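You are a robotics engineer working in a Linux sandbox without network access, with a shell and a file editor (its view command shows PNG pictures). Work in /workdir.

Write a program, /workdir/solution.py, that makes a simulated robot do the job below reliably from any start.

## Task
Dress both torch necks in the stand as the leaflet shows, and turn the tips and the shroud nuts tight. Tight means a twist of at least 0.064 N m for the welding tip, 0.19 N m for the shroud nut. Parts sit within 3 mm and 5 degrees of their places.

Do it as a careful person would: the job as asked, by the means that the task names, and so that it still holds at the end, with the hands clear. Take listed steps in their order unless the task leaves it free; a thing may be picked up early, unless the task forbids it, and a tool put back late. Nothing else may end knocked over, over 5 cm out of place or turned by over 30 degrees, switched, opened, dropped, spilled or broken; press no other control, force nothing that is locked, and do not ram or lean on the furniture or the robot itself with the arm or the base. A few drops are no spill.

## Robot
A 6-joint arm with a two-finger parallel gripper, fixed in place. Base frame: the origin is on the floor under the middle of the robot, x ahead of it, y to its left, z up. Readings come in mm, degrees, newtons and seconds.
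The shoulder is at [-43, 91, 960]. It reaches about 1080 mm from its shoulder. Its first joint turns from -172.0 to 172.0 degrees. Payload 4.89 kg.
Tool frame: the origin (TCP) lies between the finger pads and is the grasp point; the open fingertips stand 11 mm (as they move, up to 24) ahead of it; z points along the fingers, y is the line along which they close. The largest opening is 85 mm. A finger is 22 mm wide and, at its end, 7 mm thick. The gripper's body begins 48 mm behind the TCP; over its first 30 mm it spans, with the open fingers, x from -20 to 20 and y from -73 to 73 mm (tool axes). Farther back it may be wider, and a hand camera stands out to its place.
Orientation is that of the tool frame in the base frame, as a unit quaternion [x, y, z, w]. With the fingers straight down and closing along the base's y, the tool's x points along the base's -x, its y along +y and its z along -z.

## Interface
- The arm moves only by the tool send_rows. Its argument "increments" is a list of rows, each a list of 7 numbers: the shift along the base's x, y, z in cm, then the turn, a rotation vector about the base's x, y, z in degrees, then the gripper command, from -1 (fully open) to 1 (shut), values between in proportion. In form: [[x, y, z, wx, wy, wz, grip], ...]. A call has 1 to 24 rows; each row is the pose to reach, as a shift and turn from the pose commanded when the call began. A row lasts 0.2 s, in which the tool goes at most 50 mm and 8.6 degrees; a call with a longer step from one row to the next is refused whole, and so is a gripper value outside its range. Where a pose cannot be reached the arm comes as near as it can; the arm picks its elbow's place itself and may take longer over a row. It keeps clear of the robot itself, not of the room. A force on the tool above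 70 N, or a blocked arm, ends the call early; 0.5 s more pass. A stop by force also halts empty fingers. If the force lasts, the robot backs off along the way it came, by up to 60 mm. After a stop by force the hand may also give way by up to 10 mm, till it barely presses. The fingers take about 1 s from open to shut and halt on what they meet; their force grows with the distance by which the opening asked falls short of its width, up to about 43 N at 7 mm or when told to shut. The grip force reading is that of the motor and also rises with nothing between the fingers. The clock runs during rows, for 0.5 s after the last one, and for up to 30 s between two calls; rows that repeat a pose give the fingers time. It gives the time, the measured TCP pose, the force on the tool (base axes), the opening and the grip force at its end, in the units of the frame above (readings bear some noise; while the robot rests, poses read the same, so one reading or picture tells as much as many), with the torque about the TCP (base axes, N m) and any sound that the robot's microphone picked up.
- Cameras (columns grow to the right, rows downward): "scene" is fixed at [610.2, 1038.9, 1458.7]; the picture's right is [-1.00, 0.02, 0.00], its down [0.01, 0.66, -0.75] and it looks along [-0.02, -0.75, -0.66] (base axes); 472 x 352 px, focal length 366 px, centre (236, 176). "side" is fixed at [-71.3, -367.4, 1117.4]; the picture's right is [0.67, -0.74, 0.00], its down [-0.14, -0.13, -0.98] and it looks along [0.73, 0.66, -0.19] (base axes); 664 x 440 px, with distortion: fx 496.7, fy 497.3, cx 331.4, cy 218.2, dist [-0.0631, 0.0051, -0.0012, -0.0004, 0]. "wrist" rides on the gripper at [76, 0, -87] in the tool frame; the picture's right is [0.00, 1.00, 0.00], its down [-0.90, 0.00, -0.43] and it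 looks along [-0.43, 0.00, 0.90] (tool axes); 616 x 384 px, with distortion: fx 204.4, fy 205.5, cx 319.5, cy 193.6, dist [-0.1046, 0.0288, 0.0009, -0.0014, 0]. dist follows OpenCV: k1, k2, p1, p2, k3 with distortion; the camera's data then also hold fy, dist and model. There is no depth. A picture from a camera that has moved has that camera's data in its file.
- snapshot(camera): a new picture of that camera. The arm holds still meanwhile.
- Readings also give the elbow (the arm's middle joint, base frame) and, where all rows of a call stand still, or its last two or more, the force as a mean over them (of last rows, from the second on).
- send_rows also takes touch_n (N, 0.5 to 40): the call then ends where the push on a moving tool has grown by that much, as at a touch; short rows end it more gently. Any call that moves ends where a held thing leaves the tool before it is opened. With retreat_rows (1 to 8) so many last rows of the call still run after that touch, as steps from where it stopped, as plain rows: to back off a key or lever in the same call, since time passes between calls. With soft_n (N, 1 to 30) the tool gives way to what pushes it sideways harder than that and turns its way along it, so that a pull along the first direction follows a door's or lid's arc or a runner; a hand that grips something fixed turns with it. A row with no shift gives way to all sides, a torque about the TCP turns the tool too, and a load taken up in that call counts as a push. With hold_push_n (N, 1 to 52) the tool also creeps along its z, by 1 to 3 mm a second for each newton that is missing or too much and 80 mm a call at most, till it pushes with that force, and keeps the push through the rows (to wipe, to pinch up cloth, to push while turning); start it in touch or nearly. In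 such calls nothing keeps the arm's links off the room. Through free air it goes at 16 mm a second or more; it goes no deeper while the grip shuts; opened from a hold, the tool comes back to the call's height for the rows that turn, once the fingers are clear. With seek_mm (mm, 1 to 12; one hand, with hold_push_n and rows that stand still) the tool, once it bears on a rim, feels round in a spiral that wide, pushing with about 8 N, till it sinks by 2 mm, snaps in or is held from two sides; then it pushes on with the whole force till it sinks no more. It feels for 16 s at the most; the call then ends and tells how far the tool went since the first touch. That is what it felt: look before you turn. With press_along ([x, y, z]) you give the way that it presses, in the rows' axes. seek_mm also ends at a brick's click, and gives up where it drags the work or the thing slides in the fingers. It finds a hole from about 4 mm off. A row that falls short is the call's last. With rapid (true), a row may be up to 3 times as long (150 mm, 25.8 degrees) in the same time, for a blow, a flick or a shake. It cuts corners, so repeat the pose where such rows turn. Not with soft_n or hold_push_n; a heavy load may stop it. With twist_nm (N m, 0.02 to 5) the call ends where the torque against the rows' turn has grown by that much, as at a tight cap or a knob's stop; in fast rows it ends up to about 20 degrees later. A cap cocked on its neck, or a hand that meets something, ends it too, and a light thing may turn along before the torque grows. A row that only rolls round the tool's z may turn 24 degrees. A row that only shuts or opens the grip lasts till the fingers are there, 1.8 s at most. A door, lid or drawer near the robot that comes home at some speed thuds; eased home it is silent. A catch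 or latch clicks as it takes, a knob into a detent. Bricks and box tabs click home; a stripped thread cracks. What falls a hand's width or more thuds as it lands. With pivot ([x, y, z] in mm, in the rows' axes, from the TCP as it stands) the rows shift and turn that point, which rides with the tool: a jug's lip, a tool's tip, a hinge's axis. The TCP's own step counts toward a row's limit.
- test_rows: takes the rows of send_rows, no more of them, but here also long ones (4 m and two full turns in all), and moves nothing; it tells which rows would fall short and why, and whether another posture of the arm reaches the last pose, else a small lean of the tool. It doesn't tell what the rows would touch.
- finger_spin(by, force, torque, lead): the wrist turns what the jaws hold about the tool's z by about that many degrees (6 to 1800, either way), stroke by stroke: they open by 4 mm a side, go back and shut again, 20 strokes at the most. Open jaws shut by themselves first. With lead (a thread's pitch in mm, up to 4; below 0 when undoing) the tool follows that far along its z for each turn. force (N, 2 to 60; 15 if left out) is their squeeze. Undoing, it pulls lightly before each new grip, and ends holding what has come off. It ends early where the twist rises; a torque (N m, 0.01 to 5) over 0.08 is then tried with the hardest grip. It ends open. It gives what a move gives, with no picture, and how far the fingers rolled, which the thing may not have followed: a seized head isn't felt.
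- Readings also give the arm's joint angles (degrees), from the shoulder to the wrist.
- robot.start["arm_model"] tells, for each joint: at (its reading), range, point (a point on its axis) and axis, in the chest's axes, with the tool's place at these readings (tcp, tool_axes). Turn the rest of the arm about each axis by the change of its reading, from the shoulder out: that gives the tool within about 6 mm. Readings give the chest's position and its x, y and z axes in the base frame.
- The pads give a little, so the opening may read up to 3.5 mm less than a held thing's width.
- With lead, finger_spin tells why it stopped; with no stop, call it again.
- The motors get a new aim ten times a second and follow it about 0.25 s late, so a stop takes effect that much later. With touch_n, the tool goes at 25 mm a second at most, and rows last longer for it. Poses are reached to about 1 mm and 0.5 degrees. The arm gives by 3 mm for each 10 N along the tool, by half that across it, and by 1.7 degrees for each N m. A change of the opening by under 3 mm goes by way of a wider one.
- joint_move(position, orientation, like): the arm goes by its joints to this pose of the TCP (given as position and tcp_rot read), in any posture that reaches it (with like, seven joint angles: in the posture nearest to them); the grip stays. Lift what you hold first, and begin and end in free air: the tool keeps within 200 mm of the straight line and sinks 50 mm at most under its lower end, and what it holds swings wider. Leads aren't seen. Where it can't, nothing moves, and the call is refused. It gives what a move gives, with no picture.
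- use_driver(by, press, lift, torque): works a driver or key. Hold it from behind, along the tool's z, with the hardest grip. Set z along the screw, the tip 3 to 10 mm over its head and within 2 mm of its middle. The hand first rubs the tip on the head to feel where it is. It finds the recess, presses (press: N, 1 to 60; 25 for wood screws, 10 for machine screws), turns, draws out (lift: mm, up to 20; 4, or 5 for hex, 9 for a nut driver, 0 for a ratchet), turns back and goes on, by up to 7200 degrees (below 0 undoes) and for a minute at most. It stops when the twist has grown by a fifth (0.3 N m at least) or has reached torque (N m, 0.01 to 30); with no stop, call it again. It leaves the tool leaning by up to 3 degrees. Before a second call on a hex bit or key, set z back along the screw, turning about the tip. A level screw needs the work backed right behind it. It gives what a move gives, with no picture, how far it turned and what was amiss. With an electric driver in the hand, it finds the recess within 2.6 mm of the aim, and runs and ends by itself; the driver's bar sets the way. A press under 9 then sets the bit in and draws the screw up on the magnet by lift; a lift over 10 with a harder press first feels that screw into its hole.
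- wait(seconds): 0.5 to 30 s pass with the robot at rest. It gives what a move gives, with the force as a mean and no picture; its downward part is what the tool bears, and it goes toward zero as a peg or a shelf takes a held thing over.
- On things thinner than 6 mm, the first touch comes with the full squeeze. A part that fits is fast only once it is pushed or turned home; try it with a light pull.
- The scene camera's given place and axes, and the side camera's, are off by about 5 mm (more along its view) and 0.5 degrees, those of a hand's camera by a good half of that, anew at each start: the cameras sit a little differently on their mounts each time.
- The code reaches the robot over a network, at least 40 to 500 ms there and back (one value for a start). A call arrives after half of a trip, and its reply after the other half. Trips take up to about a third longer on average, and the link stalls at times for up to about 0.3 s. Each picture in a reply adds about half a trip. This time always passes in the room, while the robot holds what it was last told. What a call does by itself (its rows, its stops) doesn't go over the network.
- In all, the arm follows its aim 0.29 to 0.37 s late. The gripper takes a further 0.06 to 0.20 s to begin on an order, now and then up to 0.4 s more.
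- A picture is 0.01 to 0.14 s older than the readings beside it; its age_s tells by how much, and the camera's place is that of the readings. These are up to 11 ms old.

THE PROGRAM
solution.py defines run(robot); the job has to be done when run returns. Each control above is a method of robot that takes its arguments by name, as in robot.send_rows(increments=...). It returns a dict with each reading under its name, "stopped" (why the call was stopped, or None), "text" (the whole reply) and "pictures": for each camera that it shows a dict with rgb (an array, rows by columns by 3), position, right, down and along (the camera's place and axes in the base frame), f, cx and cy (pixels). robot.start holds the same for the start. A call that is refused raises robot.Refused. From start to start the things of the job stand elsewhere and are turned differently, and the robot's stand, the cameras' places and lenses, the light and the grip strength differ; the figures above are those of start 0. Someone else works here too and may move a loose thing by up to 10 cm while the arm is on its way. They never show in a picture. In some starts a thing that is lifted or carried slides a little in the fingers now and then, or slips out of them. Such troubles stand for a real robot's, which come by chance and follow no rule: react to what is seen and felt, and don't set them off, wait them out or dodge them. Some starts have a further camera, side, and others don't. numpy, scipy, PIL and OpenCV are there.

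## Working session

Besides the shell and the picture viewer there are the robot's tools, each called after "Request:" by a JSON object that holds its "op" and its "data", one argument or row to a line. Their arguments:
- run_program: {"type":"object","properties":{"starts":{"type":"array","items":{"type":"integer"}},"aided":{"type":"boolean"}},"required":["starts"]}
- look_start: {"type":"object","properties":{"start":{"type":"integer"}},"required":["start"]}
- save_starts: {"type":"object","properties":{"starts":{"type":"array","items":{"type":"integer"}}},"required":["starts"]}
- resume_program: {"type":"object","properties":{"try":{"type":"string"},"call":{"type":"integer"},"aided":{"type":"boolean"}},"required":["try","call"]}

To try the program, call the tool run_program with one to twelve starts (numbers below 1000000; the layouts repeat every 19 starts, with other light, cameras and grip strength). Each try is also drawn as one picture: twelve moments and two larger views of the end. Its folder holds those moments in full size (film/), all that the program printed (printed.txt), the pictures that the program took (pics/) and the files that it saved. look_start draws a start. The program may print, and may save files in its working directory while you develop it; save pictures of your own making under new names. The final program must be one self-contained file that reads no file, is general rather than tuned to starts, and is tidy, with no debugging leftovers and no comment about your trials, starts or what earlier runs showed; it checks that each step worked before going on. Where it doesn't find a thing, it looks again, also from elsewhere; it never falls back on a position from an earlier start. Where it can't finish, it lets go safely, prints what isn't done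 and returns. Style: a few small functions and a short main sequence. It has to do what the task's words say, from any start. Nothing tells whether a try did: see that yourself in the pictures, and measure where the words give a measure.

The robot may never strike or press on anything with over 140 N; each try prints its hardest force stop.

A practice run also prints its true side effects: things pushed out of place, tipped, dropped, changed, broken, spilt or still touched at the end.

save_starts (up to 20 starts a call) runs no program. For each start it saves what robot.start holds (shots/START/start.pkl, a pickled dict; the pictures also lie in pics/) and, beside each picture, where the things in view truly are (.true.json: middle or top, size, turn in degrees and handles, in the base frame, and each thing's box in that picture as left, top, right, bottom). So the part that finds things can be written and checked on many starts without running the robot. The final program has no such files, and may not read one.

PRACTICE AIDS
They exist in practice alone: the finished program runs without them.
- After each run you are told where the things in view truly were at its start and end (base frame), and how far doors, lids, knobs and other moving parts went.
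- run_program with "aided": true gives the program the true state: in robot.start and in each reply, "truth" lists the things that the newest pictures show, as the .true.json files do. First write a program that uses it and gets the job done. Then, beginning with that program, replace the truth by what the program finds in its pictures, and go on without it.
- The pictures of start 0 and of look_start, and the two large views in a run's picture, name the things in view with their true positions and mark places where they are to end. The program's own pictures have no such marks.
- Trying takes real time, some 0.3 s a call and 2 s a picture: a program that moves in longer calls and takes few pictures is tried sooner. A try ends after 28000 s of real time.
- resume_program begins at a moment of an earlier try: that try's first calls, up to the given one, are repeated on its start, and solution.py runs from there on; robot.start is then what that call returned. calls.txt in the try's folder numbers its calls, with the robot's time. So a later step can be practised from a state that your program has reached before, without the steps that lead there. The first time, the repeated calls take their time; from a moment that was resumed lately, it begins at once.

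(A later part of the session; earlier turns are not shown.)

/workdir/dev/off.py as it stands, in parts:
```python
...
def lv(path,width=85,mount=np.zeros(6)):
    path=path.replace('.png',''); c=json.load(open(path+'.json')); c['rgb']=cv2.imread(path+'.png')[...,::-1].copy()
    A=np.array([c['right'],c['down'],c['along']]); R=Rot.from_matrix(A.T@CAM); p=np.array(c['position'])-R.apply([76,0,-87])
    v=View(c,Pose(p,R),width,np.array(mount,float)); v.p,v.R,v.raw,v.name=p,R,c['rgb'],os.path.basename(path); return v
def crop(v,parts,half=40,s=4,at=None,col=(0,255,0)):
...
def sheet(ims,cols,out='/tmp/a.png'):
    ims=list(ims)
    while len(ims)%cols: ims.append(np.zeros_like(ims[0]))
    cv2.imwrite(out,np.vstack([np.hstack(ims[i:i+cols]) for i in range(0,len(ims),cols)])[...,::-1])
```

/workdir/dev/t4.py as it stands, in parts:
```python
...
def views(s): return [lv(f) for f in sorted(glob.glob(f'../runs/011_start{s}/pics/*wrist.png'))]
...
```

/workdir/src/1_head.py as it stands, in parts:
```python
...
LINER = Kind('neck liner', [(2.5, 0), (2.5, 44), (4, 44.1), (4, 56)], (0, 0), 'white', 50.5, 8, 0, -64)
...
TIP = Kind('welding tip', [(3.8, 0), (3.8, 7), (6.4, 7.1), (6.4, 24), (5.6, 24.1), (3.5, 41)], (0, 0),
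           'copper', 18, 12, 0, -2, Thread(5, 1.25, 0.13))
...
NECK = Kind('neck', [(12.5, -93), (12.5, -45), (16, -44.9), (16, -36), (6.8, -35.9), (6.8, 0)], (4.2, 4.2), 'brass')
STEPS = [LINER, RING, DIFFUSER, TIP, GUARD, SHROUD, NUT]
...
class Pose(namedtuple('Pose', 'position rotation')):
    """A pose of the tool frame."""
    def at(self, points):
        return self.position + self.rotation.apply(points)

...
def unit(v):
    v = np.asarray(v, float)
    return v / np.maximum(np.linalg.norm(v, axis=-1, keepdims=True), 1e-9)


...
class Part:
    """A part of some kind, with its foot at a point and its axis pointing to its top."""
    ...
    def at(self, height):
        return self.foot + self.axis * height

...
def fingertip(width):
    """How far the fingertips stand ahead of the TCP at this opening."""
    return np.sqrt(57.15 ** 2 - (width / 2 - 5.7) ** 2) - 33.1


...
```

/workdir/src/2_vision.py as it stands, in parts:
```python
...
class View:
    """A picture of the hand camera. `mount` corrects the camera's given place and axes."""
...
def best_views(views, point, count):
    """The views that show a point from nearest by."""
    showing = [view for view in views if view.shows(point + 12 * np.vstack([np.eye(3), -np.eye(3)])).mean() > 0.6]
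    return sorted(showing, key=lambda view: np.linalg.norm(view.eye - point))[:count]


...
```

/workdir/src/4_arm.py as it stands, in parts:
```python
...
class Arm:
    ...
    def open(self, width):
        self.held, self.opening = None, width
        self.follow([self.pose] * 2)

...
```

Request:
{"op": "run_program", "data": {
  "starts": [0,42,63,71],
  "aided": true
}}

```text
start 0: the program ran to its end; ended at 368 s after 147 calls; force stops 0; side effects: none; picture: runs/015_start0/film.png
truly, at the start (base frame, mm): neck liner middle [783.0, 133.0, 772.0], turned -100.0 degrees; insulator ring middle [703.0, 456.0, 747.0], turned -88.0 degrees; gas diffuser middle [823.0, 457.0, 750.0], turned 125.0 degrees; spatter guard middle [623.0, 614.0, 747.0], turned 158.0 degrees; gas shroud middle [658.0, 51.0, 776.0], turned 113.0 degrees; neck liner middle [776.0, 89.0, 772.0], turned -100.0 degrees; insulator ring middle [579.0, 495.0, 747.0], turned -117.0 degrees; gas diffuser middle [909.0, 380.0, 750.0], turned -148.0 degrees; spatter guard middle [854.0, 538.0, 747.0], turned -115.0 degrees; gas shroud middle [637.0, 158.0, 776.0], turned 102.0 degrees; welding tip middle [768.0, 44.0, 802.0], turned -10.0 degrees; shroud nut middle [710.0, 238.0, 748.0], turned -173.0 degrees; welding tip middle [760.0, 0.0, 802.0], turned -10.0 degrees; shroud nut middle [867.0, -111.0, 748.0], turned -176.0 degrees
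truly, at the end (base frame, mm): neck liner middle [783.0, 133.0, 772.0], turned -100.0 degrees; insulator ring middle [703.0, 456.0, 747.0], turned -88.0 degrees; gas diffuser middle [823.0, 457.0, 750.0], turned 125.0 degrees; spatter guard middle [623.0, 614.0, 747.0], turned 158.0 degrees; gas shroud middle [658.0, 51.0, 776.0], turned 113.0 degrees; neck liner middle [776.0, 89.0, 772.0], turned -100.0 degrees; insulator ring middle [579.0, 495.0, 747.0], turned -117.0 degrees; gas diffuser middle [909.0, 380.0, 750.0], turned -148.0 degrees; spatter guard middle [854.0, 538.0, 747.0], turned -115.0 degrees; gas shroud middle [637.0, 158.0, 776.0], turned 102.0 degrees; welding tip middle [762.0, 28.0, 794.0], turned -19.0 degrees; shroud nut middle [710.0, 238.0, 748.0], turned -173.0 degrees; welding tip middle [764.0, -139.0, 746.0], turned -152.0 degrees; shroud nut middle [867.0, -111.0, 748.0], turned -176.0 degrees; tip holder middle [772.0, 67.0, 764.0], turned -100.0 degrees; leaflet middle [1088.0, 273.0, 873.0], turned -95.0 degrees

start 42: the program ran to its end; ended at 143 s after 60 calls; force stops 0; side effects: none; picture: runs/015_start42/film.png
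truly, at the start (base frame, mm): neck liner middle [839.0, 235.0, 772.0], turned -107.0 degrees; insulator ring middle [623.0, 449.0, 747.0], turned -6.0 degrees; gas diffuser middle [762.0, 702.0, 750.0], turned -89.0 degrees; spatter guard middle [760.0, 623.0, 747.0], turned 5.0 degrees; gas shroud middle [531.0, 76.0, 776.0], turned -42.0 degrees; neck liner middle [826.0, 192.0, 772.0], turned -107.0 degrees; insulator ring middle [525.0, 532.0, 747.0], turned 108.0 degrees; gas diffuser middle [751.0, 552.0, 750.0], turned -110.0 degrees; spatter guard middle [564.0, 604.0, 747.0], turned -112.0 degrees; gas shroud middle [638.0, -4.0, 776.0], turned 81.0 degrees; welding tip middle [813.0, 149.0, 802.0], turned -17.0 degrees; shroud nut middle [660.0, 248.0, 748.0], turned -114.0 degrees; welding tip middle [800.0, 106.0, 802.0], turned -17.0 degrees; shroud nut middle [807.0, 18.0, 748.0], turned 131.0 degrees
truly, at the end (base frame, mm): neck liner middle [839.0, 235.0, 772.0], turned -107.0 degrees; insulator ring middle [623.0, 449.0, 747.0], turned -6.0 degrees; gas diffuser middle [762.0, 702.0, 750.0], turned -89.0 degrees; spatter guard middle [760.0, 623.0, 747.0], turned 5.0 degrees; gas shroud middle [531.0, 76.0, 776.0], turned -42.0 degrees; neck liner middle [826.0, 192.0, 772.0], turned -107.0 degrees; insulator ring middle [525.0, 532.0, 747.0], turned 108.0 degrees; gas diffuser middle [751.0, 552.0, 750.0], turned -110.0 degrees; spatter guard middle [564.0, 604.0, 747.0], turned -112.0 degrees; gas shroud middle [638.0, -4.0, 776.0], turned 81.0 degrees; welding tip middle [813.0, 149.0, 802.0], turned -17.0 degrees; shroud nut middle [660.0, 248.0, 748.0], turned -114.0 degrees; welding tip middle [800.0, 106.0, 802.0], turned -17.0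 degrees; shroud nut middle [807.0, 18.0, 748.0], turned 131.0 degrees; leaflet middle [997.0, 382.0, 873.0], turned -90.0 degrees; tip holder middle [820.0, 170.0, 764.0], turned -107.0 degrees

start 63: the program ran to its end; ended at 155 s after 60 calls; force stops 0; side effects: none; picture: runs/015_start63/film.png
truly, at the start (base frame, mm): insulator ring middle [755.0, 402.0, 747.0], turned -114.0 degrees; gas diffuser middle [547.0, 274.0, 750.0], turned -152.0 degrees; spatter guard middle [598.0, 244.0, 747.0], turned 41.0 degrees; gas shroud middle [610.0, -153.0, 776.0], turned -51.0 degrees; insulator ring middle [756.0, 473.0, 747.0], turned -69.0 degrees; gas diffuser middle [582.0, 533.0, 750.0], turned 38.0 degrees; spatter guard middle [539.0, 410.0, 747.0], turned -175.0 degrees; gas shroud middle [626.0, -1.0, 776.0], turned 52.0 degrees; welding tip middle [804.0, 38.0, 802.0], turned -8.0 degrees; shroud nut middle [917.0, -52.0, 748.0], turned 73.0 degrees; welding tip middle [798.0, -7.0, 802.0], turned -8.0 degrees; shroud nut middle [786.0, 331.0, 748.0], turned -116.0 degrees; tip holder middle [808.0, 60.0, 764.0], turned -98.0 degrees
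truly, at the end (base frame, mm): neck liner middle [817.0, 127.0, 772.0], turned -98.0 degrees; insulator ring middle [755.0, 402.0, 747.0], turned -114.0 degrees; gas diffuser middle [547.0, 274.0, 750.0], turned -152.0 degrees; spatter guard middle [598.0, 244.0, 747.0], turned 41.0 degrees; gas shroud middle [610.0, -153.0, 776.0], turned -51.0 degrees; insulator ring middle [756.0, 473.0, 747.0], turned -69.0 degrees; gas diffuser middle [582.0, 533.0, 750.0], turned 38.0 degrees; spatter guard middle [539.0, 410.0, 747.0], turned -175.0 degrees; gas shroud middle [626.0, -1.0, 776.0], turned 52.0 degrees; welding tip middle [804.0, 38.0, 802.0], turned -8.0 degrees; shroud nut middle [917.0, -52.0, 748.0], turned 73.0 degrees; welding tip middle [798.0, -7.0, 802.0], turned -8.0 degrees; shroud nut middle [786.0, 331.0, 748.0], turned -116.0 degrees; tip holder middle [808.0, 60.0, 764.0], turned -98.0 degrees; leaflet middle [996.0, 231.0, 873.0], turned -90.0 degrees

start 71: the program ran to its end; ended at 234 s after 87 calls; force stops 0; side effects: none; picture: runs/015_start71/film.png
truly, at the start (base frame, mm): neck liner middle [832.0, 212.0, 772.0], turned -91.0 degrees; insulator ring middle [892.0, 600.0, 747.0], turned -103.0 degrees; gas diffuser middle [682.0, 477.0, 750.0], turned 20.0 degrees; spatter guard middle [648.0, 622.0, 747.0], turned -88.0 degrees; gas shroud middle [734.0, 238.0, 776.0], turned -178.0 degrees; neck liner middle [831.0, 167.0, 772.0], turned -91.0 degrees; insulator ring middle [689.0, 397.0, 747.0], turned -21.0 degrees; gas diffuser middle [774.0, 588.0, 750.0], turned 76.0 degrees; spatter guard middle [844.0, 531.0, 747.0], turned -129.0 degrees; gas shroud middle [705.0, 152.0, 776.0], turned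 -175.0 degrees; welding tip middle [830.0, 122.0, 802.0], turned -1.0 degrees; shroud nut middle [854.0, -25.0, 748.0], turned -37.0 degrees; welding tip middle [830.0, 77.0, 802.0], turned -1.0 degrees; shroud nut middle [608.0, -17.0, 748.0], turned 135.0 degrees
truly, at the end (base frame, mm): neck liner middle [832.0, 212.0, 772.0], turned -91.0 degrees; insulator ring middle [892.0, 600.0, 747.0], turned -103.0 degrees; gas diffuser middle [682.0, 477.0, 750.0], turned 20.0 degrees; spatter guard middle [648.0, 622.0, 747.0], turned -88.0 degrees; gas shroud middle [734.0, 238.0, 776.0], turned -178.0 degrees; neck liner middle [831.0, 167.0, 772.0], turned -91.0 degrees; insulator ring middle [689.0, 397.0, 747.0], turned -21.0 degrees; gas diffuser middle [774.0, 588.0, 750.0], turned 76.0 degrees; spatter guard middle [844.0, 531.0, 747.0], turned -129.0 degrees; gas shroud middle [705.0, 152.0, 776.0], turned -175.0 degrees; welding tip middle [830.0, 122.0, 802.0], turned -1.0 degrees; shroud nut middle [854.0, -25.0, 748.0], turned -37.0 degrees; welding tip middle [830.0, 77.0, 802.0], turned -1.0 degrees; shroud nut middle [608.0, -17.0, 748.0], turned 135.0 degrees; tip holder middle [831.0, 144.0, 764.0], turned -91.0 degrees; leaflet middle [1004.0, 322.0, 873.0], turned -89.0 degrees
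```

```bash
cd /workdir/runs; for s in 0 42 63 71; do echo == $s; cut -c1-260 015_start$s/log.txt | head -50; done
```

```text
== 0
 105.7 necks True [819.85 359.79 874.68] [819.62 239.61 874.68] 120.17 mount [2.73 0.6  1.18 0.13 0.24 0.02]
 105.7 search shroud nut False [(0.65, [709.0, 239.0, 746.0], 1.0), (0.6, [867.0, -111.0, 746.0], 1.0), (0.35, [852.0, 536.0, 746.0], 1.0), (0.3, [628.0, 610.0, 746.0], 1.0)]
 105.7 search gas shroud False [(0.59, [637.0, 158.0, 775.0], 1.0), (0.56, [658.0, 50.0, 775.0], 1.0), (0.14, [820.0, 242.0, 818.0], 1.0), (0.14, [820.0, 242.0, 818.0], 1.0)]
 105.7 search insulator ring False [(0.58, [578.0, 495.0, 746.0], 1.0), (0.58, [703.0, 456.0, 746.0], 1.0), (0.05, [633.0, 73.0, 746.0], 1.0), (0.04, [609.0, 154.0, 746.0], 1.0)]
 105.7 search gas diffuser False [(0.43, [909.0, 379.0, 749.0], 1.0), (0.42, [822.0, 457.0, 749.0], 1.0), (0.26, [487.0, 1031.0, 749.0], 1.0), (0.19, [640.0, 31.0, 749.0], 1.0)]
 105.7 search spatter guard False [(0.59, [623.0, 613.0, 746.0], 1.0), (0.57, [854.0, 538.0, 746.0], 1.0), (0.24, [821.0, 243.0, 789.0], 1.0), (0.24, [821.0, 243.0, 789.0], 1.0)]
 105.7 search welding tip False [(0.05, [760.0, 0.0, 800.0], 1.0), (0.01, [767.0, 45.0, 800.0], 1.0)]
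 105.7 search neck liner False [(0.06, [783.0, 132.0, 771.0], 1.0), (0.02, [775.0, 88.0, 771.0], 1.0)]
 144.1 search welding tip True [(0.43, [764.0, -78.0, 745.0], 0.0), (0.39, [759.0, -1.0, 800.0], 1.0), (0.39, [760.0, -14.0, 793.0], 0.0), (0.32, [763.0, -99.0, 745.0], 0.0)]
 174.3   belief 0.00 welding tip [757.7 -71.8 745.1] ax [ 0.87 -0.49  0.  ] TRUE d=[-6.3 67.2 -0.9] tilt 90
 194.1   belief 0.16 welding tip [759.7  11.4 792.7] ax [-0.06 -1.   -0.  ] TRUE d=[ -2.3 -16.6  -1.3] tilt 90
 214.0   belief 0.00 welding tip [769.2  -1.9 793.1] ax [-0.95  0.31 -0.  ] TRUE d=[  7.2 -29.9  -0.9] tilt 90
 214.0 search neck liner True [(0.38, [387.0, 239.0, 742.0], 0.0), (0.15, [770.0, 168.0, 742.0], 0.0), (0.11, [369.0, 51.0, 742.0], 0.0), (0.05, [837.0, 417.0, 750.0], 0.0)]
 247.8   belief 0.12 neck liner [378.7 232.9 741.7] ax [-0.02 -1.    0.04] TRUE d=[-404.3   99.9  -30.3] tilt 0
 291.0 search welding tip True [(0.35, [764.0, -139.0, 745.0], -0.0), (0.35, [765.0, -139.0, 745.0], -0.0), (0.32, [762.0, 27.0, 793.0], -0.0), (0.12, [741.0, 39.0, 745.0], -0.0)]
 327.8   belief 0.37 welding tip [ 764.  -139.2  744.9] ax [-0.47  0.88 -0.  ] TRUE d=[-0.  -0.2 -1.1] tilt 90
 346.5   belief 0.36 welding tip [ 764.  -139.1  745. ] ax [-0.47  0.89 -0.  ] TRUE d=[-0.  -0.1 -1. ] tilt 90
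 367.3   belief 0.36 welding tip [762.4  27.2 793. ] ax [-0.32 -0.95  0.01] TRUE d=[ 0.4 -0.8 -1. ] tilt 90
 367.3 search neck liner True [(0.45, [1094.0, 551.0, 742.0], 0.0), (0.26, [400.0, -402.0, 742.0], 0.0), (0.24, [697.0, 223.0, 742.0], 0.0), (0.17, [381.0, 513.0, 742.0], 0.0)]
 367.3 EXC Traceback (most recent call last):
  File "solution.py", line 1098, in run
    try: _run(_Robot(robot)); say('END real %.0f' % (_t.time() - _G['t0']))
         ~~~~^^^^^^^^^^^^^^^
  File "solution.py", line 1024, in run
    survey(arm, bench)
    ~~~~~~^^^^^^^^^^^^
  File "solution.py", line 1052, in w
    r = f(*a, **k)
  File "solution.py", line 832, in survey
    look_again(arm, bench, bench.stand[0])
    ~~~~~~~~~~^^^^^^^^^^^^^^^^^^^^^^^^^^^^
  File "solution.py", line 1052, in w
    r = f(*a, **k)
  File "solution.py", line 858, in look_again
    inspect(arm, bench, guess)
    ~~~~~~~^^^^^^^^^^^^^^^^^^^
  File "solution.py", line 1052, in w
    r = f(*a, **k)
  File "solution.py", line 837, in inspect
    views = views_round(arm, bench, guess.middle, 85)
  File "solution.py", line 791, in views_round
    return [arm.look_at(point, distance, roll, bench) for roll in rolls]
            ~~~~~~~~~~~^^^^^^^^^^^^^^^^^^^^^^^^^^^^^^
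  File "solution.py", line 713, in look_at
    raise Trouble('a place to look at is out of reach')
<run_path>.Trouble: a place to look at is out of reach

== 42
 104.7 necks True [719.57 459.85 874.68] [719.66 339.98 874.68] 119.87 mount [-1.99  2.82 -3.03  0.04  0.06 -0.1 ]
 104.7 search shroud nut False [(0.7, [659.0, 248.0, 746.0], 1.0), (0.63, [806.0, 19.0, 746.0], 1.0), (0.37, [568.0, 600.0, 746.0], 1.0), (0.26, [766.0, 623.0, 746.0], 1.0)]
 104.7 search gas shroud False [(0.62, [638.0, -5.0, 775.0], 1.0), (0.61, [530.0, 76.0, 775.0], 1.0), (0.17, [720.0, 461.0, 818.0], 1.0), (0.17, [720.0, 461.0, 818.0], 1.0)]
 104.7 search insulator ring False [(0.61, [524.0, 532.0, 746.0], 1.0), (0.61, [622.0, 449.0, 746.0], 1.0), (0.03, [483.0, 101.0, 746.0], 1.0), (0.03, [608.0, 8.0, 746.0], 1.0)]
 104.7 search gas diffuser False [(0.56, [750.0, 553.0, 749.0], 1.0), (0.51, [761.0, 702.0, 749.0], 1.0), (0.25, [406.0, 1118.0, 749.0], 1.0), (0.14, [793.0, 293.0, 749.0], 1.0)]
 104.7 search spatter guard False [(0.66, [563.0, 605.0, 746.0], 1.0), (0.65, [759.0, 624.0, 746.0], 1.0), (0.33, [719.0, 461.0, 789.0], 1.0), (0.33, [719.0, 461.0, 789.0], 1.0)]
 104.7 search welding tip False [(0.1, [799.0, 106.0, 800.0], 1.0), (0.09, [812.0, 149.0, 800.0], 1.0)]
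 104.7 search neck liner False [(0.12, [826.0, 192.0, 771.0], 1.0), (0.0, [839.0, 236.0, 771.0], 1.0)]
 142.1 search welding tip True [(0.5, [1247.0, 110.0, 745.0], 0.0), (0.46, [1230.0, 120.0, 745.0], -0.0), (0.39, [807.0, 93.0, 793.0], 0.0), (0.39, [800.0, 107.0, 800.0], 1.0)]
 142.1 EXC Traceback (most recent call last):
  File "solution.py", line 1098, in run
    try: _run(_Robot(robot)); say('END real %.0f' % (_t.time() - _G['t0']))
         ~~~~^^^^^^^^^^^^^^^
  File "solution.py", line 1024, in run
    survey(arm, bench)
    ~~~~~~^^^^^^^^^^^^
  File "solution.py", line 1052, in w
    r = f(*a, **k)
  File "solution.py", line 832, in survey
    look_again(arm, bench, bench.stand[0])
    ~~~~~~~~~~^^^^^^^^^^^^^^^^^^^^^^^^^^^^
  File "solution.py", line 1052, in w
    r = f(*a, **k)
  File "solution.py", line 858, in look_again
    inspect(arm, bench, guess)
    ~~~~~~~^^^^^^^^^^^^^^^^^^^
  File "solution.py", line 1052, in w
    r = f(*a, **k)
  File "solution.py", line 837, in inspect
    views = views_round(arm, bench, guess.middle, 85)
  File "solution.py", line 791, in views_round
    return [arm.look_at(point, distance, roll, bench) for roll in rolls]
            ~~~~~~~~~~~^^^^^^^^^^^^^^^^^^^^^^^^^^^^^^
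  File "solution.py", line 713, in look_at
    raise Trouble('a place to look at is out of reach')
<run_path>.Trouble: a place to look at is out of reach

== 63
 113.3 necks True [719.15 310.24 874.41] [719.18 190.27 874.41] 119.97 mount [-1.15  2.01  5.08 -0.01 -0.15 -0.45]
 113.3 search shroud nut False [(0.65, [785.0, 332.0, 746.0], 1.0), (0.56, [915.0, -51.0, 746.0], 1.0), (0.4, [600.0, 245.0, 746.0], 1.0), (0.39, [541.0, 408.0, 746.0], 1.0)]
 113.3 search gas shroud False [(0.59, [609.0, -153.0, 775.0], 1.0), (0.59, [625.0, -1.0, 775.0], 1.0), (0.15, [715.0, 190.0, 818.0], 1.0), (0.15, [715.0, 190.0, 818.0], 1.0)]
 113.3 search insulator ring False [(0.56, [754.0, 403.0, 745.0], 1.0), (0.56, [755.0, 473.0, 745.0], 1.0), (0.05, [586.0, -123.0, 745.0], 1.0), (0.02, [594.0, 11.0, 745.0], 1.0)]
 113.3 search gas diffuser False [(0.57, [545.0, 274.0, 748.0], 1.0), (0.56, [581.0, 533.0, 748.0], 1.0), (0.24, [1115.0, 954.0, 748.0], 1.0), (0.21, [1109.0, 578.0, 748.0], 1.0)]
 113.3 search spatter guard False [(0.6, [596.0, 244.0, 745.0], 1.0), (0.59, [538.0, 411.0, 745.0], 1.0), (0.3, [719.0, 191.0, 788.0], 1.0), (0.3, [719.0, 191.0, 788.0], 1.0)]
 113.3 search welding tip False [(0.07, [796.0, -6.0, 800.0], 1.0), (0.03, [803.0, 38.0, 800.0], 1.0)]
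 113.3 search neck liner False [(0.02, [809.0, 83.0, 770.0], 1.0), (0.0, [816.0, 127.0, 770.0], 1.0)]
 154.3 search gas diffuser True [(0.58, [273.0, 1.0, 749.0], -0.0), (0.57, [277.0, 2.0, 749.0], -0.0), (0.57, [274.0, 135.0, 749.0], 0.0), (0.49, [280.0, 136.0, 749.0], 0.0)]
 154.3 EXC Traceback (most recent call last):
  File "solution.py", line 1098, in run
    try: _run(_Robot(robot)); say('END real %.0f' % (_t.time() - _G['t0']))
         ~~~~^^^^^^^^^^^^^^^
  File "solution.py", line 1024, in run
    survey(arm, bench)
    ~~~~~~^^^^^^^^^^^^
  File "solution.py", line 1052, in w
    r = f(*a, **k)
  File "solution.py", line 832, in survey
    look_again(arm, bench, bench.stand[0])
    ~~~~~~~~~~^^^^^^^^^^^^^^^^^^^^^^^^^^^^
  File "solution.py", line 1052, in w
    r = f(*a, **k)
  File "solution.py", line 858, in look_again
    inspect(arm, bench, guess)
    ~~~~~~~^^^^^^^^^^^^^^^^^^^
  File "solution.py", line 1052, in w
    r = f(*a, **k)
  File "solution.py", line 837, in inspect
    views = views_round(arm, bench, guess.middle, 85)
  File "solution.py", line 791, in views_round
    return [arm.look_at(point, distance, roll, bench) for roll in rolls]
            ~~~~~~~~~~~^^^^^^^^^^^^^^^^^^^^^^^^^^^^^^
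  File "solution.py", line 713, in look_at
    raise Trouble('a place to look at is out of reach')
<run_path>.Trouble: a place to look at is out of reach

== 71
 114.0 necks True [769.48 460.25 874.37] [769.43 340.25 874.37] 119.99 mount [-0.78 -3.9  -0.66  0.33  0.09 -0.23]
 114.0 search shroud nut False [(0.66, [607.0, -16.0, 746.0], 1.0), (0.62, [853.0, -24.0, 746.0], 1.0), (0.36, [649.0, 618.0, 746.0], 1.0), (0.32, [1154.0, 618.0, 746.0], 1.0)]
 114.0 search gas shroud False [(0.58, [705.0, 153.0, 775.0], 1.0), (0.55, [734.0, 238.0, 775.0], 1.0), (0.13, [770.0, 461.0, 818.0], 1.0), (0.13, [770.0, 461.0, 818.0], 1.0)]
 114.0 search insulator ring False [(0.58, [688.0, 397.0, 745.0], 1.0), (0.55, [890.0, 600.0, 745.0], 1.0), (0.06, [725.0, 249.0, 745.0], 1.0), (0.03, [688.0, 191.0, 745.0], 1.0)]
 114.0 search gas diffuser False [(0.53, [680.0, 478.0, 748.0], 1.0), (0.49, [772.0, 590.0, 748.0], 1.0), (0.23, [447.0, 1113.0, 748.0], 1.0), (0.17, [324.0, 132.0, 748.0], 1.0)]
 114.0 search spatter guard False [(0.61, [646.0, 623.0, 745.0], 1.0), (0.54, [842.0, 531.0, 745.0], 1.0), (0.26, [1161.0, 615.0, 745.0], 1.0), (0.23, [769.0, 459.0, 788.0], 1.0)]
 114.0 search welding tip False [(0.08, [829.0, 122.0, 800.0], 1.0), (0.08, [828.0, 77.0, 800.0], 1.0)]
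 114.0 search neck liner False [(0.08, [830.0, 167.0, 770.0], 1.0), (0.0, [831.0, 213.0, 770.0], 1.0)]
 154.5 search welding tip True [(0.41, [829.0, 77.0, 800.0], 1.0), (0.34, [871.0, -12.0, 745.0], -0.0), (0.33, [833.0, 68.0, 793.0], -0.0), (0.24, [830.0, 122.0, 800.0], 1.0)]
 189.5   belief 0.25 welding tip [829.2  76.9 800.6] ax [-0.01  0.    1.  ] TRUE d=[-0.8 -0.1 -1.4] tilt 0
 211.3   belief 0.00 welding tip [858.9 -25.2 745.3] ax [ 0. -1. -0.] TRUE d=[  28.9 -102.2  -56.7] tilt 0
 233.4   belief 0.03 welding tip [833.6  76.8 792.2] ax [1.   0.01 0.  ] TRUE d=[ 3.6 -0.2 -9.8] tilt 0
 233.4 search neck liner True [(0.56, [1068.0, 80.0, 742.0], 0.0), (0.36, [328.0, 65.0, 742.0], 0.0), (0.23, [331.0, 186.0, 742.0], 0.0), (0.22, [735.0, 261.0, 742.0], 0.0)]
 233.4 EXC Traceback (most recent call last):
  File "solution.py", line 1098, in run
    try: _run(_Robot(robot)); say('END real %.0f' % (_t.time() - _G['t0']))
         ~~~~^^^^^^^^^^^^^^^
  File "solution.py", line 1024, in run
    survey(arm, bench)
    ~~~~~~^^^^^^^^^^^^
  File "solution.py", line 1052, in w
    r = f(*a, **k)
  File "solution.py", line 832, in survey
    look_again(arm, bench, bench.stand[0])
    ~~~~~~~~~~^^^^^^^^^^^^^^^^^^^^^^^^^^^^
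  File "solution.py", line 1052, in w
    r = f(*a, **k)
  File "solution.py", line 858, in look_again
    inspect(arm, bench, guess)
    ~~~~~~~^^^^^^^^^^^^^^^^^^^
  File "solution.py", line 1052, in w
    r = f(*a, **k)
  File "solution.py", line 837, in inspect
    views = views_round(arm, bench, guess.middle, 85)
  File "solution.py", line 791, in views_round
    return [arm.look_at(point, distance, roll, bench) for roll in rolls]
            ~~~~~~~~~~~^^^^^^^^^^^^^^^^^^^^^^^^^^^^^^
  File "solution.py", line 713, in look_at
    raise Trouble('a place to look at is out of reach')
<run_path>.Trouble: a place to look at is out of reach
```

```bash
cd /workdir/runs/015_start0; cut -c1-200 moves.txt | sed -n 15,62p
```

```text
37.4 sweep/look wait 0 {'seconds': 0.5} [] [430.2, -640.8, 1079.8] F [-0.05, -0.22, -0.16] M [0.0, 0.0, 0.01] w 84.9 j6 -100.3 
47.8 measure_necks/travel send_rows 20 {} [] [773.9, -317.1, 941.4] F [1.0, 0.5, -1.1] M [-0.01, 0.01, 0.01] w 84.9 j6 -108.5 
52.6 measure_necks/travel send_rows 20 {} [] [863.5, 175.3, 941.2] F [-0.3, -0.2, -0.4] M [-0.03, 0.02, 0.0] w 84.9 j6 -116.4 
55.1 measure_necks/travel send_rows 8 {} [] [818.1, 353.2, 940.5] F [-0.2, 0.1, -0.1] M [-0.01, 0.01, -0.02] w 84.9 j6 -119.2 
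56.4 measure_necks/look wait 0 {'seconds': 0.5} [] [818.2, 353.1, 940.5] F [-0.05, -0.05, 0.2] M [0.03, -0.02, -0.03] w 84.9 j6 -119.1 
62.9 measure_necks/travel send_rows 18 {} [] [818.2, 353.8, 940.7] F [1.2, 0.3, 1.0] M [0.0, 0.01, 0.0] w 84.9 j6 0.8 
64.1 measure_necks/look wait 0 {'seconds': 0.5} [] [818.2, 353.7, 940.7] F [-0.05, 0.06, 0.1] M [0.01, -0.02, -0.02] w 84.9 j6 0.8 
69.7 measure_necks/travel send_rows 18 {} [] [818.2, 353.6, 941.4] F [-0.3, 0.4, -0.3] M [0.0, -0.02, 0.01] w 84.9 j6 120.8 
70.9 measure_necks/look wait 0 {'seconds': 0.5} [] [818.2, 353.6, 941.4] F [0.16, 0.19, 0.09] M [0.01, 0.01, 0.02] w 84.9 j6 120.7 
73.7 measure_necks/travel send_rows 6 {} [] [818.7, 233.8, 941.3] F [0.3, -0.1, -0.5] M [0.02, -0.02, 0.01] w 84.9 j6 120.2 
74.9 measure_necks/look wait 0 {'seconds': 0.5} [] [818.6, 234.0, 941.3] F [0.1, 0.14, 0.17] M [-0.02, 0.03, -0.01] w 84.9 j6 120.2 
80.5 measure_necks/travel send_rows 18 {} [] [818.6, 234.2, 941.0] F [0.0, -0.3, -0.2] M [0.0, 0.01, -0.01] w 84.9 j6 0.2 
81.7 measure_necks/look wait 0 {'seconds': 0.5} [] [818.6, 234.2, 941.0] F [-0.11, 0.21, 0.04] M [0.01, -0.01, 0.01] w 84.9 j6 0.2 
87.3 measure_necks/travel send_rows 18 {} [] [818.0, 234.5, 940.7] F [-0.4, -0.8, 0.5] M [0.0, 0.0, -0.02] w 84.9 j6 -119.9 
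88.5 measure_necks/look wait 0 {'seconds': 0.5} [] [818.0, 234.4, 940.7] F [0.15, 0.14, 0.11] M [-0.02, -0.01, -0.03] w 84.9 j6 -119.8 
92.7 measure_necks/travel send_rows 12 {} [] [759.6, 271.1, 966.3] F [0.0, 0.3, -0.8] M [-0.03, 0.01, -0.01] w 84.9 j6 -90.3 
94.0 measure_necks/look wait 0 {'seconds': 0.5} [] [759.7, 271.0, 966.2] F [0.28, 0.27, -0.14] M [0.02, 0.02, 0.03] w 84.9 j6 -90.4 
98.6 measure_necks/travel send_rows 14 {} [] [759.2, 271.0, 966.2] F [0.5, -0.4, -0.7] M [-0.01, 0.0, -0.05] w 84.9 j6 -0.6 
99.8 measure_necks/look wait 0 {'seconds': 0.5} [] [759.2, 271.0, 966.1] F [-0.05, -0.09, 0.11] M [-0.02, 0.0, 0.02] w 84.9 j6 -0.6 
104.5 measure_necks/travel send_rows 14 {} [] [759.1, 270.9, 966.1] F [1.0, -0.6, -0.2] M [-0.03, 0.0, -0.02] w 84.9 j6 89.4 
105.7 measure_necks/look wait 0 {'seconds': 0.5} [] [759.2, 270.8, 966.1] F [-0.13, -0.01, -0.13] M [0.01, -0.01, -0.02] w 84.9 j6 89.4 
128.8 look_again/travel send_rows 13 {} [] [820.1, 300.4, 958.9] F [-0.2, -0.1, -0.8] M [0.0, 0.0, 0.0] w 84.9 j6 120.6 
130.0 look_again/look wait 0 {'seconds': 0.5} [] [820.2, 300.4, 959.1] F [0.04, 0.1, 0.09] M [0.01, -0.02, 0.0] w 84.9 j6 120.5 
135.8 look_again/travel send_rows 18 {} [] [820.3, 299.3, 959.0] F [0.5, -0.6, 0.3] M [-0.07, 0.01, 0.02] w 84.9 j6 0.4 
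137.0 look_again/look wait 0 {'seconds': 0.5} [] [820.3, 299.3, 959.0] F [0.17, -0.09, 0.09] M [0.01, -0.01, 0.01] w 84.9 j6 0.4 
142.9 look_again/travel send_rows 18 {} [] [820.1, 299.4, 958.8] F [0.1, -0.2, -0.3] M [-0.02, 0.01, 0.01] w 84.9 j6 -119.6 
144.1 look_again/look wait 0 {'seconds': 0.5} [] [820.1, 299.4, 958.8] F [0.11, 0.06, -0.08] M [0.0, -0.02, -0.02] w 84.9 j6 -119.5 
160.3 inspect/travel send_rows 19 {} [] [763.5, -77.9, 830.6] F [0.1, -0.1, -0.1] M [0.03, 0.0, 0.01] w 84.9 j6 -121.1 
161.6 inspect/look wait 0 {'seconds': 0.5} [] [763.6, -77.7, 830.6] F [-0.01, -0.13, -0.09] M [0.02, 0.0, -0.01] w 84.9 j6 -121.0 
166.7 inspect/travel send_rows 18 {} [] [763.6, -77.7, 830.0] F [0.0, 0.2, 0.4] M [0.01, 0.01, -0.02] w 84.9 j6 -0.9 
168.0 inspect/look wait 0 {'seconds': 0.5} [] [763.6, -77.7, 830.0] F [-0.08, -0.18, 0.04] M [-0.02, 0.01, -0.03] w 84.9 j6 -0.9 
173.1 inspect/travel send_rows 18 {} [] [763.7, -77.7, 830.0] F [-0.4, -1.1, -0.6] M [0.01, -0.02, 0.0] w 84.9 j6 119.1 
174.3 inspect/look wait 0 {'seconds': 0.5} [] [763.7, -77.7, 830.0] F [-0.25, -0.08, -0.02] M [0.02, 0.0, 0.03] w 84.9 j6 119.0 
179.7 inspect/travel send_rows 5 {} [] [758.3, -0.2, 885.6] F [0.0, 0.2, 0.4] M [0.0, -0.01, -0.02] w 84.9 j6 119.2 
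180.9 inspect/look wait 0 {'seconds': 0.5} [] [758.2, -0.1, 885.3] F [-0.12, -0.03, 0.11] M [-0.04, 0.02, -0.02] w 84.9 j6 119.2 
186.3 inspect/travel send_rows 18 {} [] [758.9, -1.1, 885.4] F [-0.2, -0.1, 0.0] M [0.02, 0.0, 0.02] w 84.9 j6 -1.2 
187.6 inspect/look wait 0 {'seconds': 0.5} [] [758.9, -1.1, 885.5] F [-0.09, 0.06, -0.13] M [-0.01, 0.0, 0.05] w 84.9 j6 -1.2 
192.9 inspect/travel send_rows 18 {} [] [759.2, -1.2, 885.6] F [0.6, 0.4, 1.0] M [-0.01, -0.04, -0.02] w 84.9 j6 -121.3 
194.1 inspect/look wait 0 {'seconds': 0.5} [] [759.2, -1.2, 885.7] F [0.02, 0.01, 0.06] M [0.02, 0.04, 0.0] w 84.9 j6 -121.2 
199.5 inspect/travel send_rows 2 {} [] [760.0, -14.0, 878.2] F [0.5, 0.1, -0.7] M [-0.02, -0.01, -0.03] w 84.9 j6 -121.3 
200.7 inspect/look wait 0 {'seconds': 0.5} [] [760.0, -13.9, 878.3] F [-0.05, 0.13, -0.18] M [-0.03, 0.0, -0.03] w 84.9 j6 -121.3 
206.2 inspect/travel send_rows 18 {} [] [760.5, -14.0, 878.0] F [0.2, 0.3, -0.6] M [-0.02, 0.0, 0.0] w 84.9 j6 -1.1 
207.4 inspect/look wait 0 {'seconds': 0.5} [] [760.5, -14.0, 878.0] F [0.05, 0.08, 0.07] M [0.0, -0.01, -0.01] w 84.9 j6 -1.2 
212.8 inspect/travel send_rows 18 {} [] [760.8, -14.2, 878.4] F [-0.3, -0.2, -0.2] M [-0.01, -0.05, 0.01] w 84.9 j6 119.0 
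214.0 inspect/look wait 0 {'seconds': 0.5} [] [760.8, -14.2, 878.4] F [-0.12, 0.03, -0.1] M [-0.03, -0.01, 0.0] w 84.9 j6 119.0 
233.0 inspect/travel send_rows 20 {} [] [387.4, 239.3, 827.3] F [0.2, 0.1, 0.0] M [-0.03, -0.01, -0.07] w 84.9 j6 110.6 
234.1 inspect/travel send_rows 1 {} [] [387.4, 239.2, 827.2] F [0.02, -0.33, 0.15] M [0.0, 0.0, 0.02] w 84.9 j6 110.5 
235.3 inspect/look wait 0 {'seconds': 0.5} [] [387.4, 239.2, 827.2] F [-0.2, 0.13, 0.33] M [0.01, 0.03, 0.01] w 84.9 j6 110.5 
```

View /workdir/runs/015_start0/film.png

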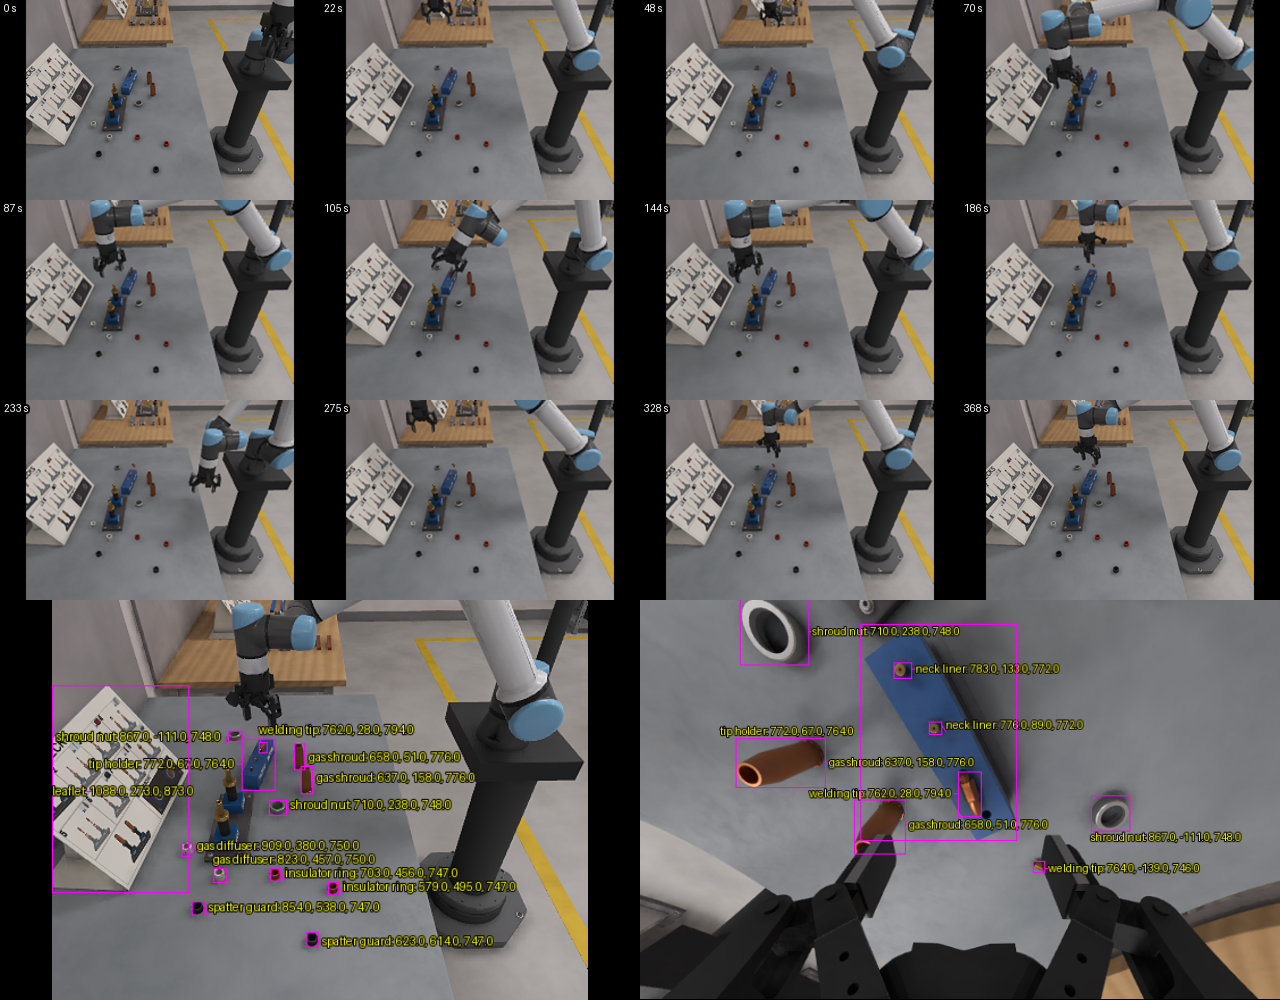

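```bash
cd /workdir/dev; cat >> off.py <<'E'
import pickle
K={k.name:k for k in STEPS}
def load(run,mount=None):
    f=open(f'/workdir/runs/{run}/views.pk','rb'); D=[]
    while True:
        try: D.append(pickle.load(f))
        except Exception: break
    V=[]
    for i,d in enumerate(D):
        c=dict(d['pic']); c['rgb']=cv2.imdecode(np.frombuffer(c['rgb'],np.uint8),1)[...,::-1].copy()
        v=View(c,Pose(d['p'],Rot.from_quat(d['q'])),d['w'],D[-1]['mount'] if mount is None else mount); v.raw,v.name,v.d=c['rgb'],'%03d'%i,d; v.tag='/'.join(d['tag'][:-1]); V.append(v)
    return V
E
cat > t11.py <<'E'
from off import *
ims=[]
V=load('015_start0')
for p in (Part(LINER,[783,133,744]),Part(TIP,[764,-139,746]-20.5*unit([-.47,.88,0]),[-.47,.88,0]),Part(TIP,[762,28,794]-20.5*unit([-.32,-.95,0]),[-.32,-.95,0])):
    for v in best_views(V,p.at(p.length*.8),5): ims.append(crop(v,[],half=30,s=5,at=p.at(p.length*(.9 if p.kind is LINER else .5))))
V=load('015_start71')
for v in best_views(V,np.array([830,77,810]),5): ims.append(crop(v,[],half=30,s=5,at=np.array([830,77,805])))
sheet(ims,5)
E
python3 t11.py
```

```text
(no output)
```

View /tmp/a.png

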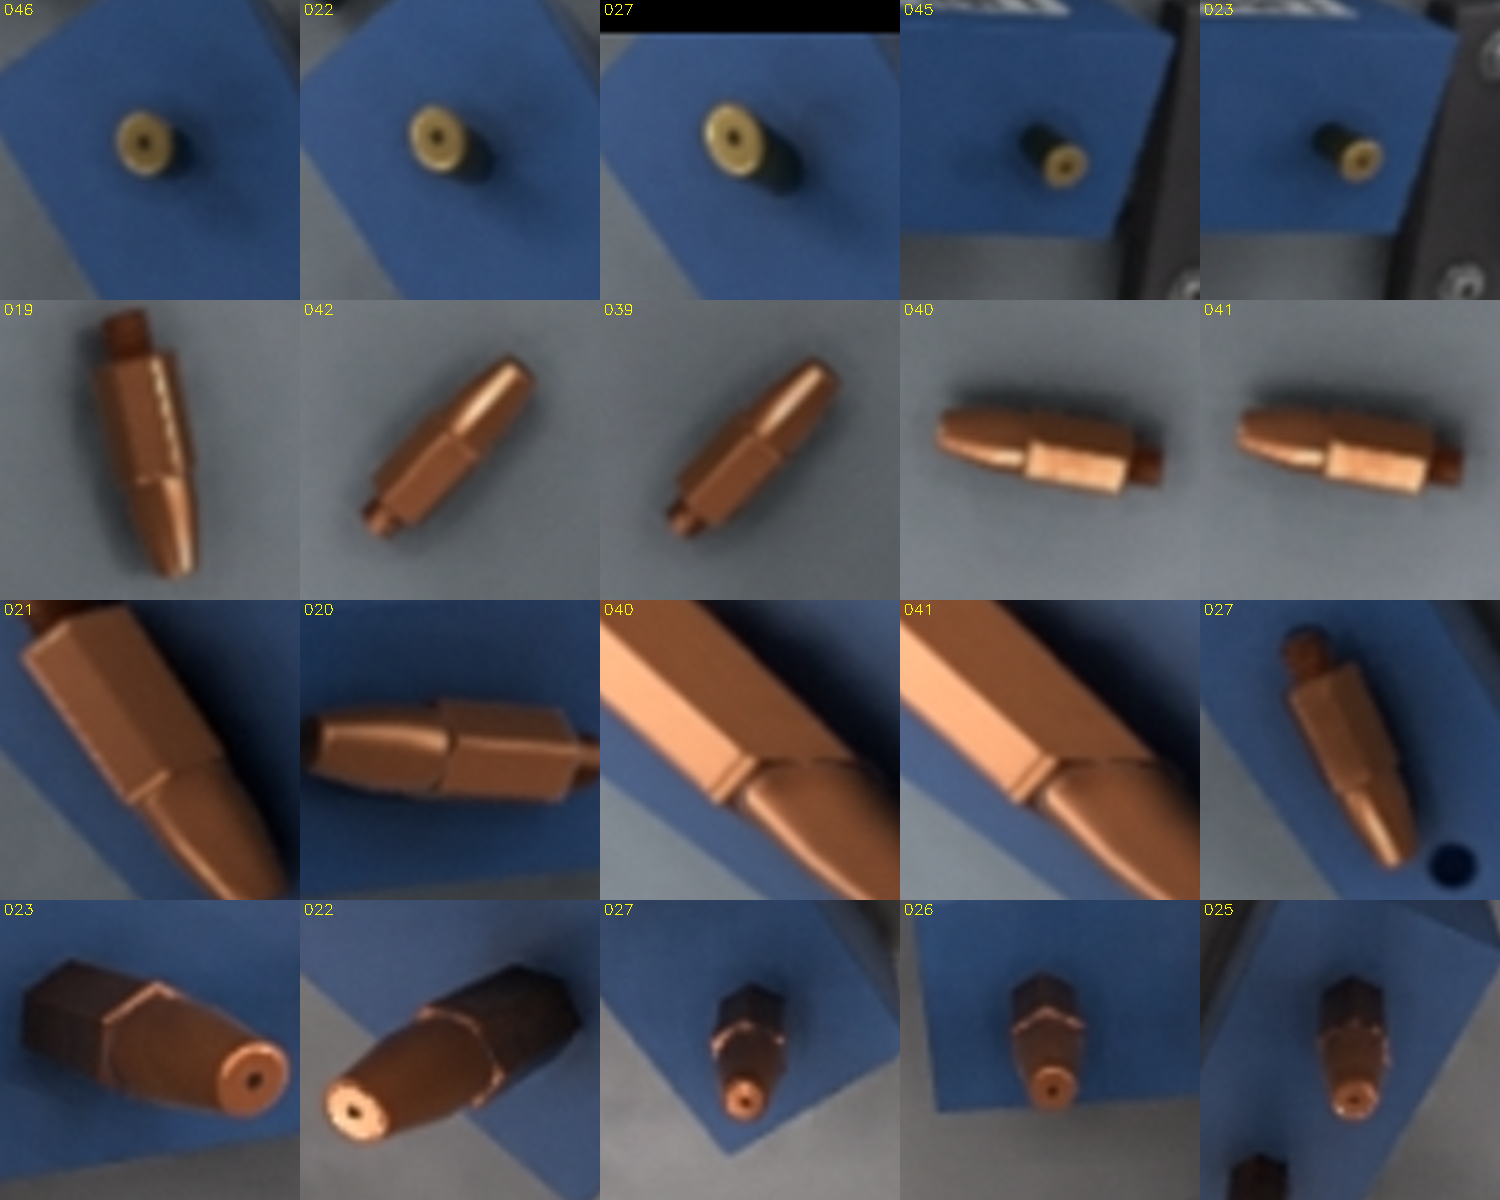

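```bash
cd /workdir/dev; cat > t12.py <<'E'
from off import *
ims=[]
m=np.array([2.73,0.6,1.18,0.13,0.24,0.02])
def hand(run,n,kind,tips,w):
    v=lv(f'../runs/{run}_start0/pics/{n:03d}_wrist',w,m)
    p=Part(kind,v.p+v.R.apply([0,0,fingertip(w)+tips]),v.R.apply([0,0,-1]))
    ims.append(crop(v,[],half=36,s=5,at=p.middle)); ims.append(crop(v,[p],half=36,s=5))
hand('007',10,LINER,46,8); hand('009',72,TIP,10,12)
V=load('015_start0'); N=Part(NECK,[819.85,359.79,876])
for i in (8,9): ims+= [crop(V[i],[],half=30,s=6,at=N.at(-18)),crop(V[i],[N],half=30,s=6,at=N.at(-18))]
N=Part(NECK,[819.62,239.61,876])
for i in (13,15): ims+= [crop(V[i],[],half=30,s=6,at=N.at(-22)),crop(V[i],[N],half=30,s=6,at=N.at(-22))]
sheet(ims,4)
E
python3 t12.py
```

```text
(no output)
```

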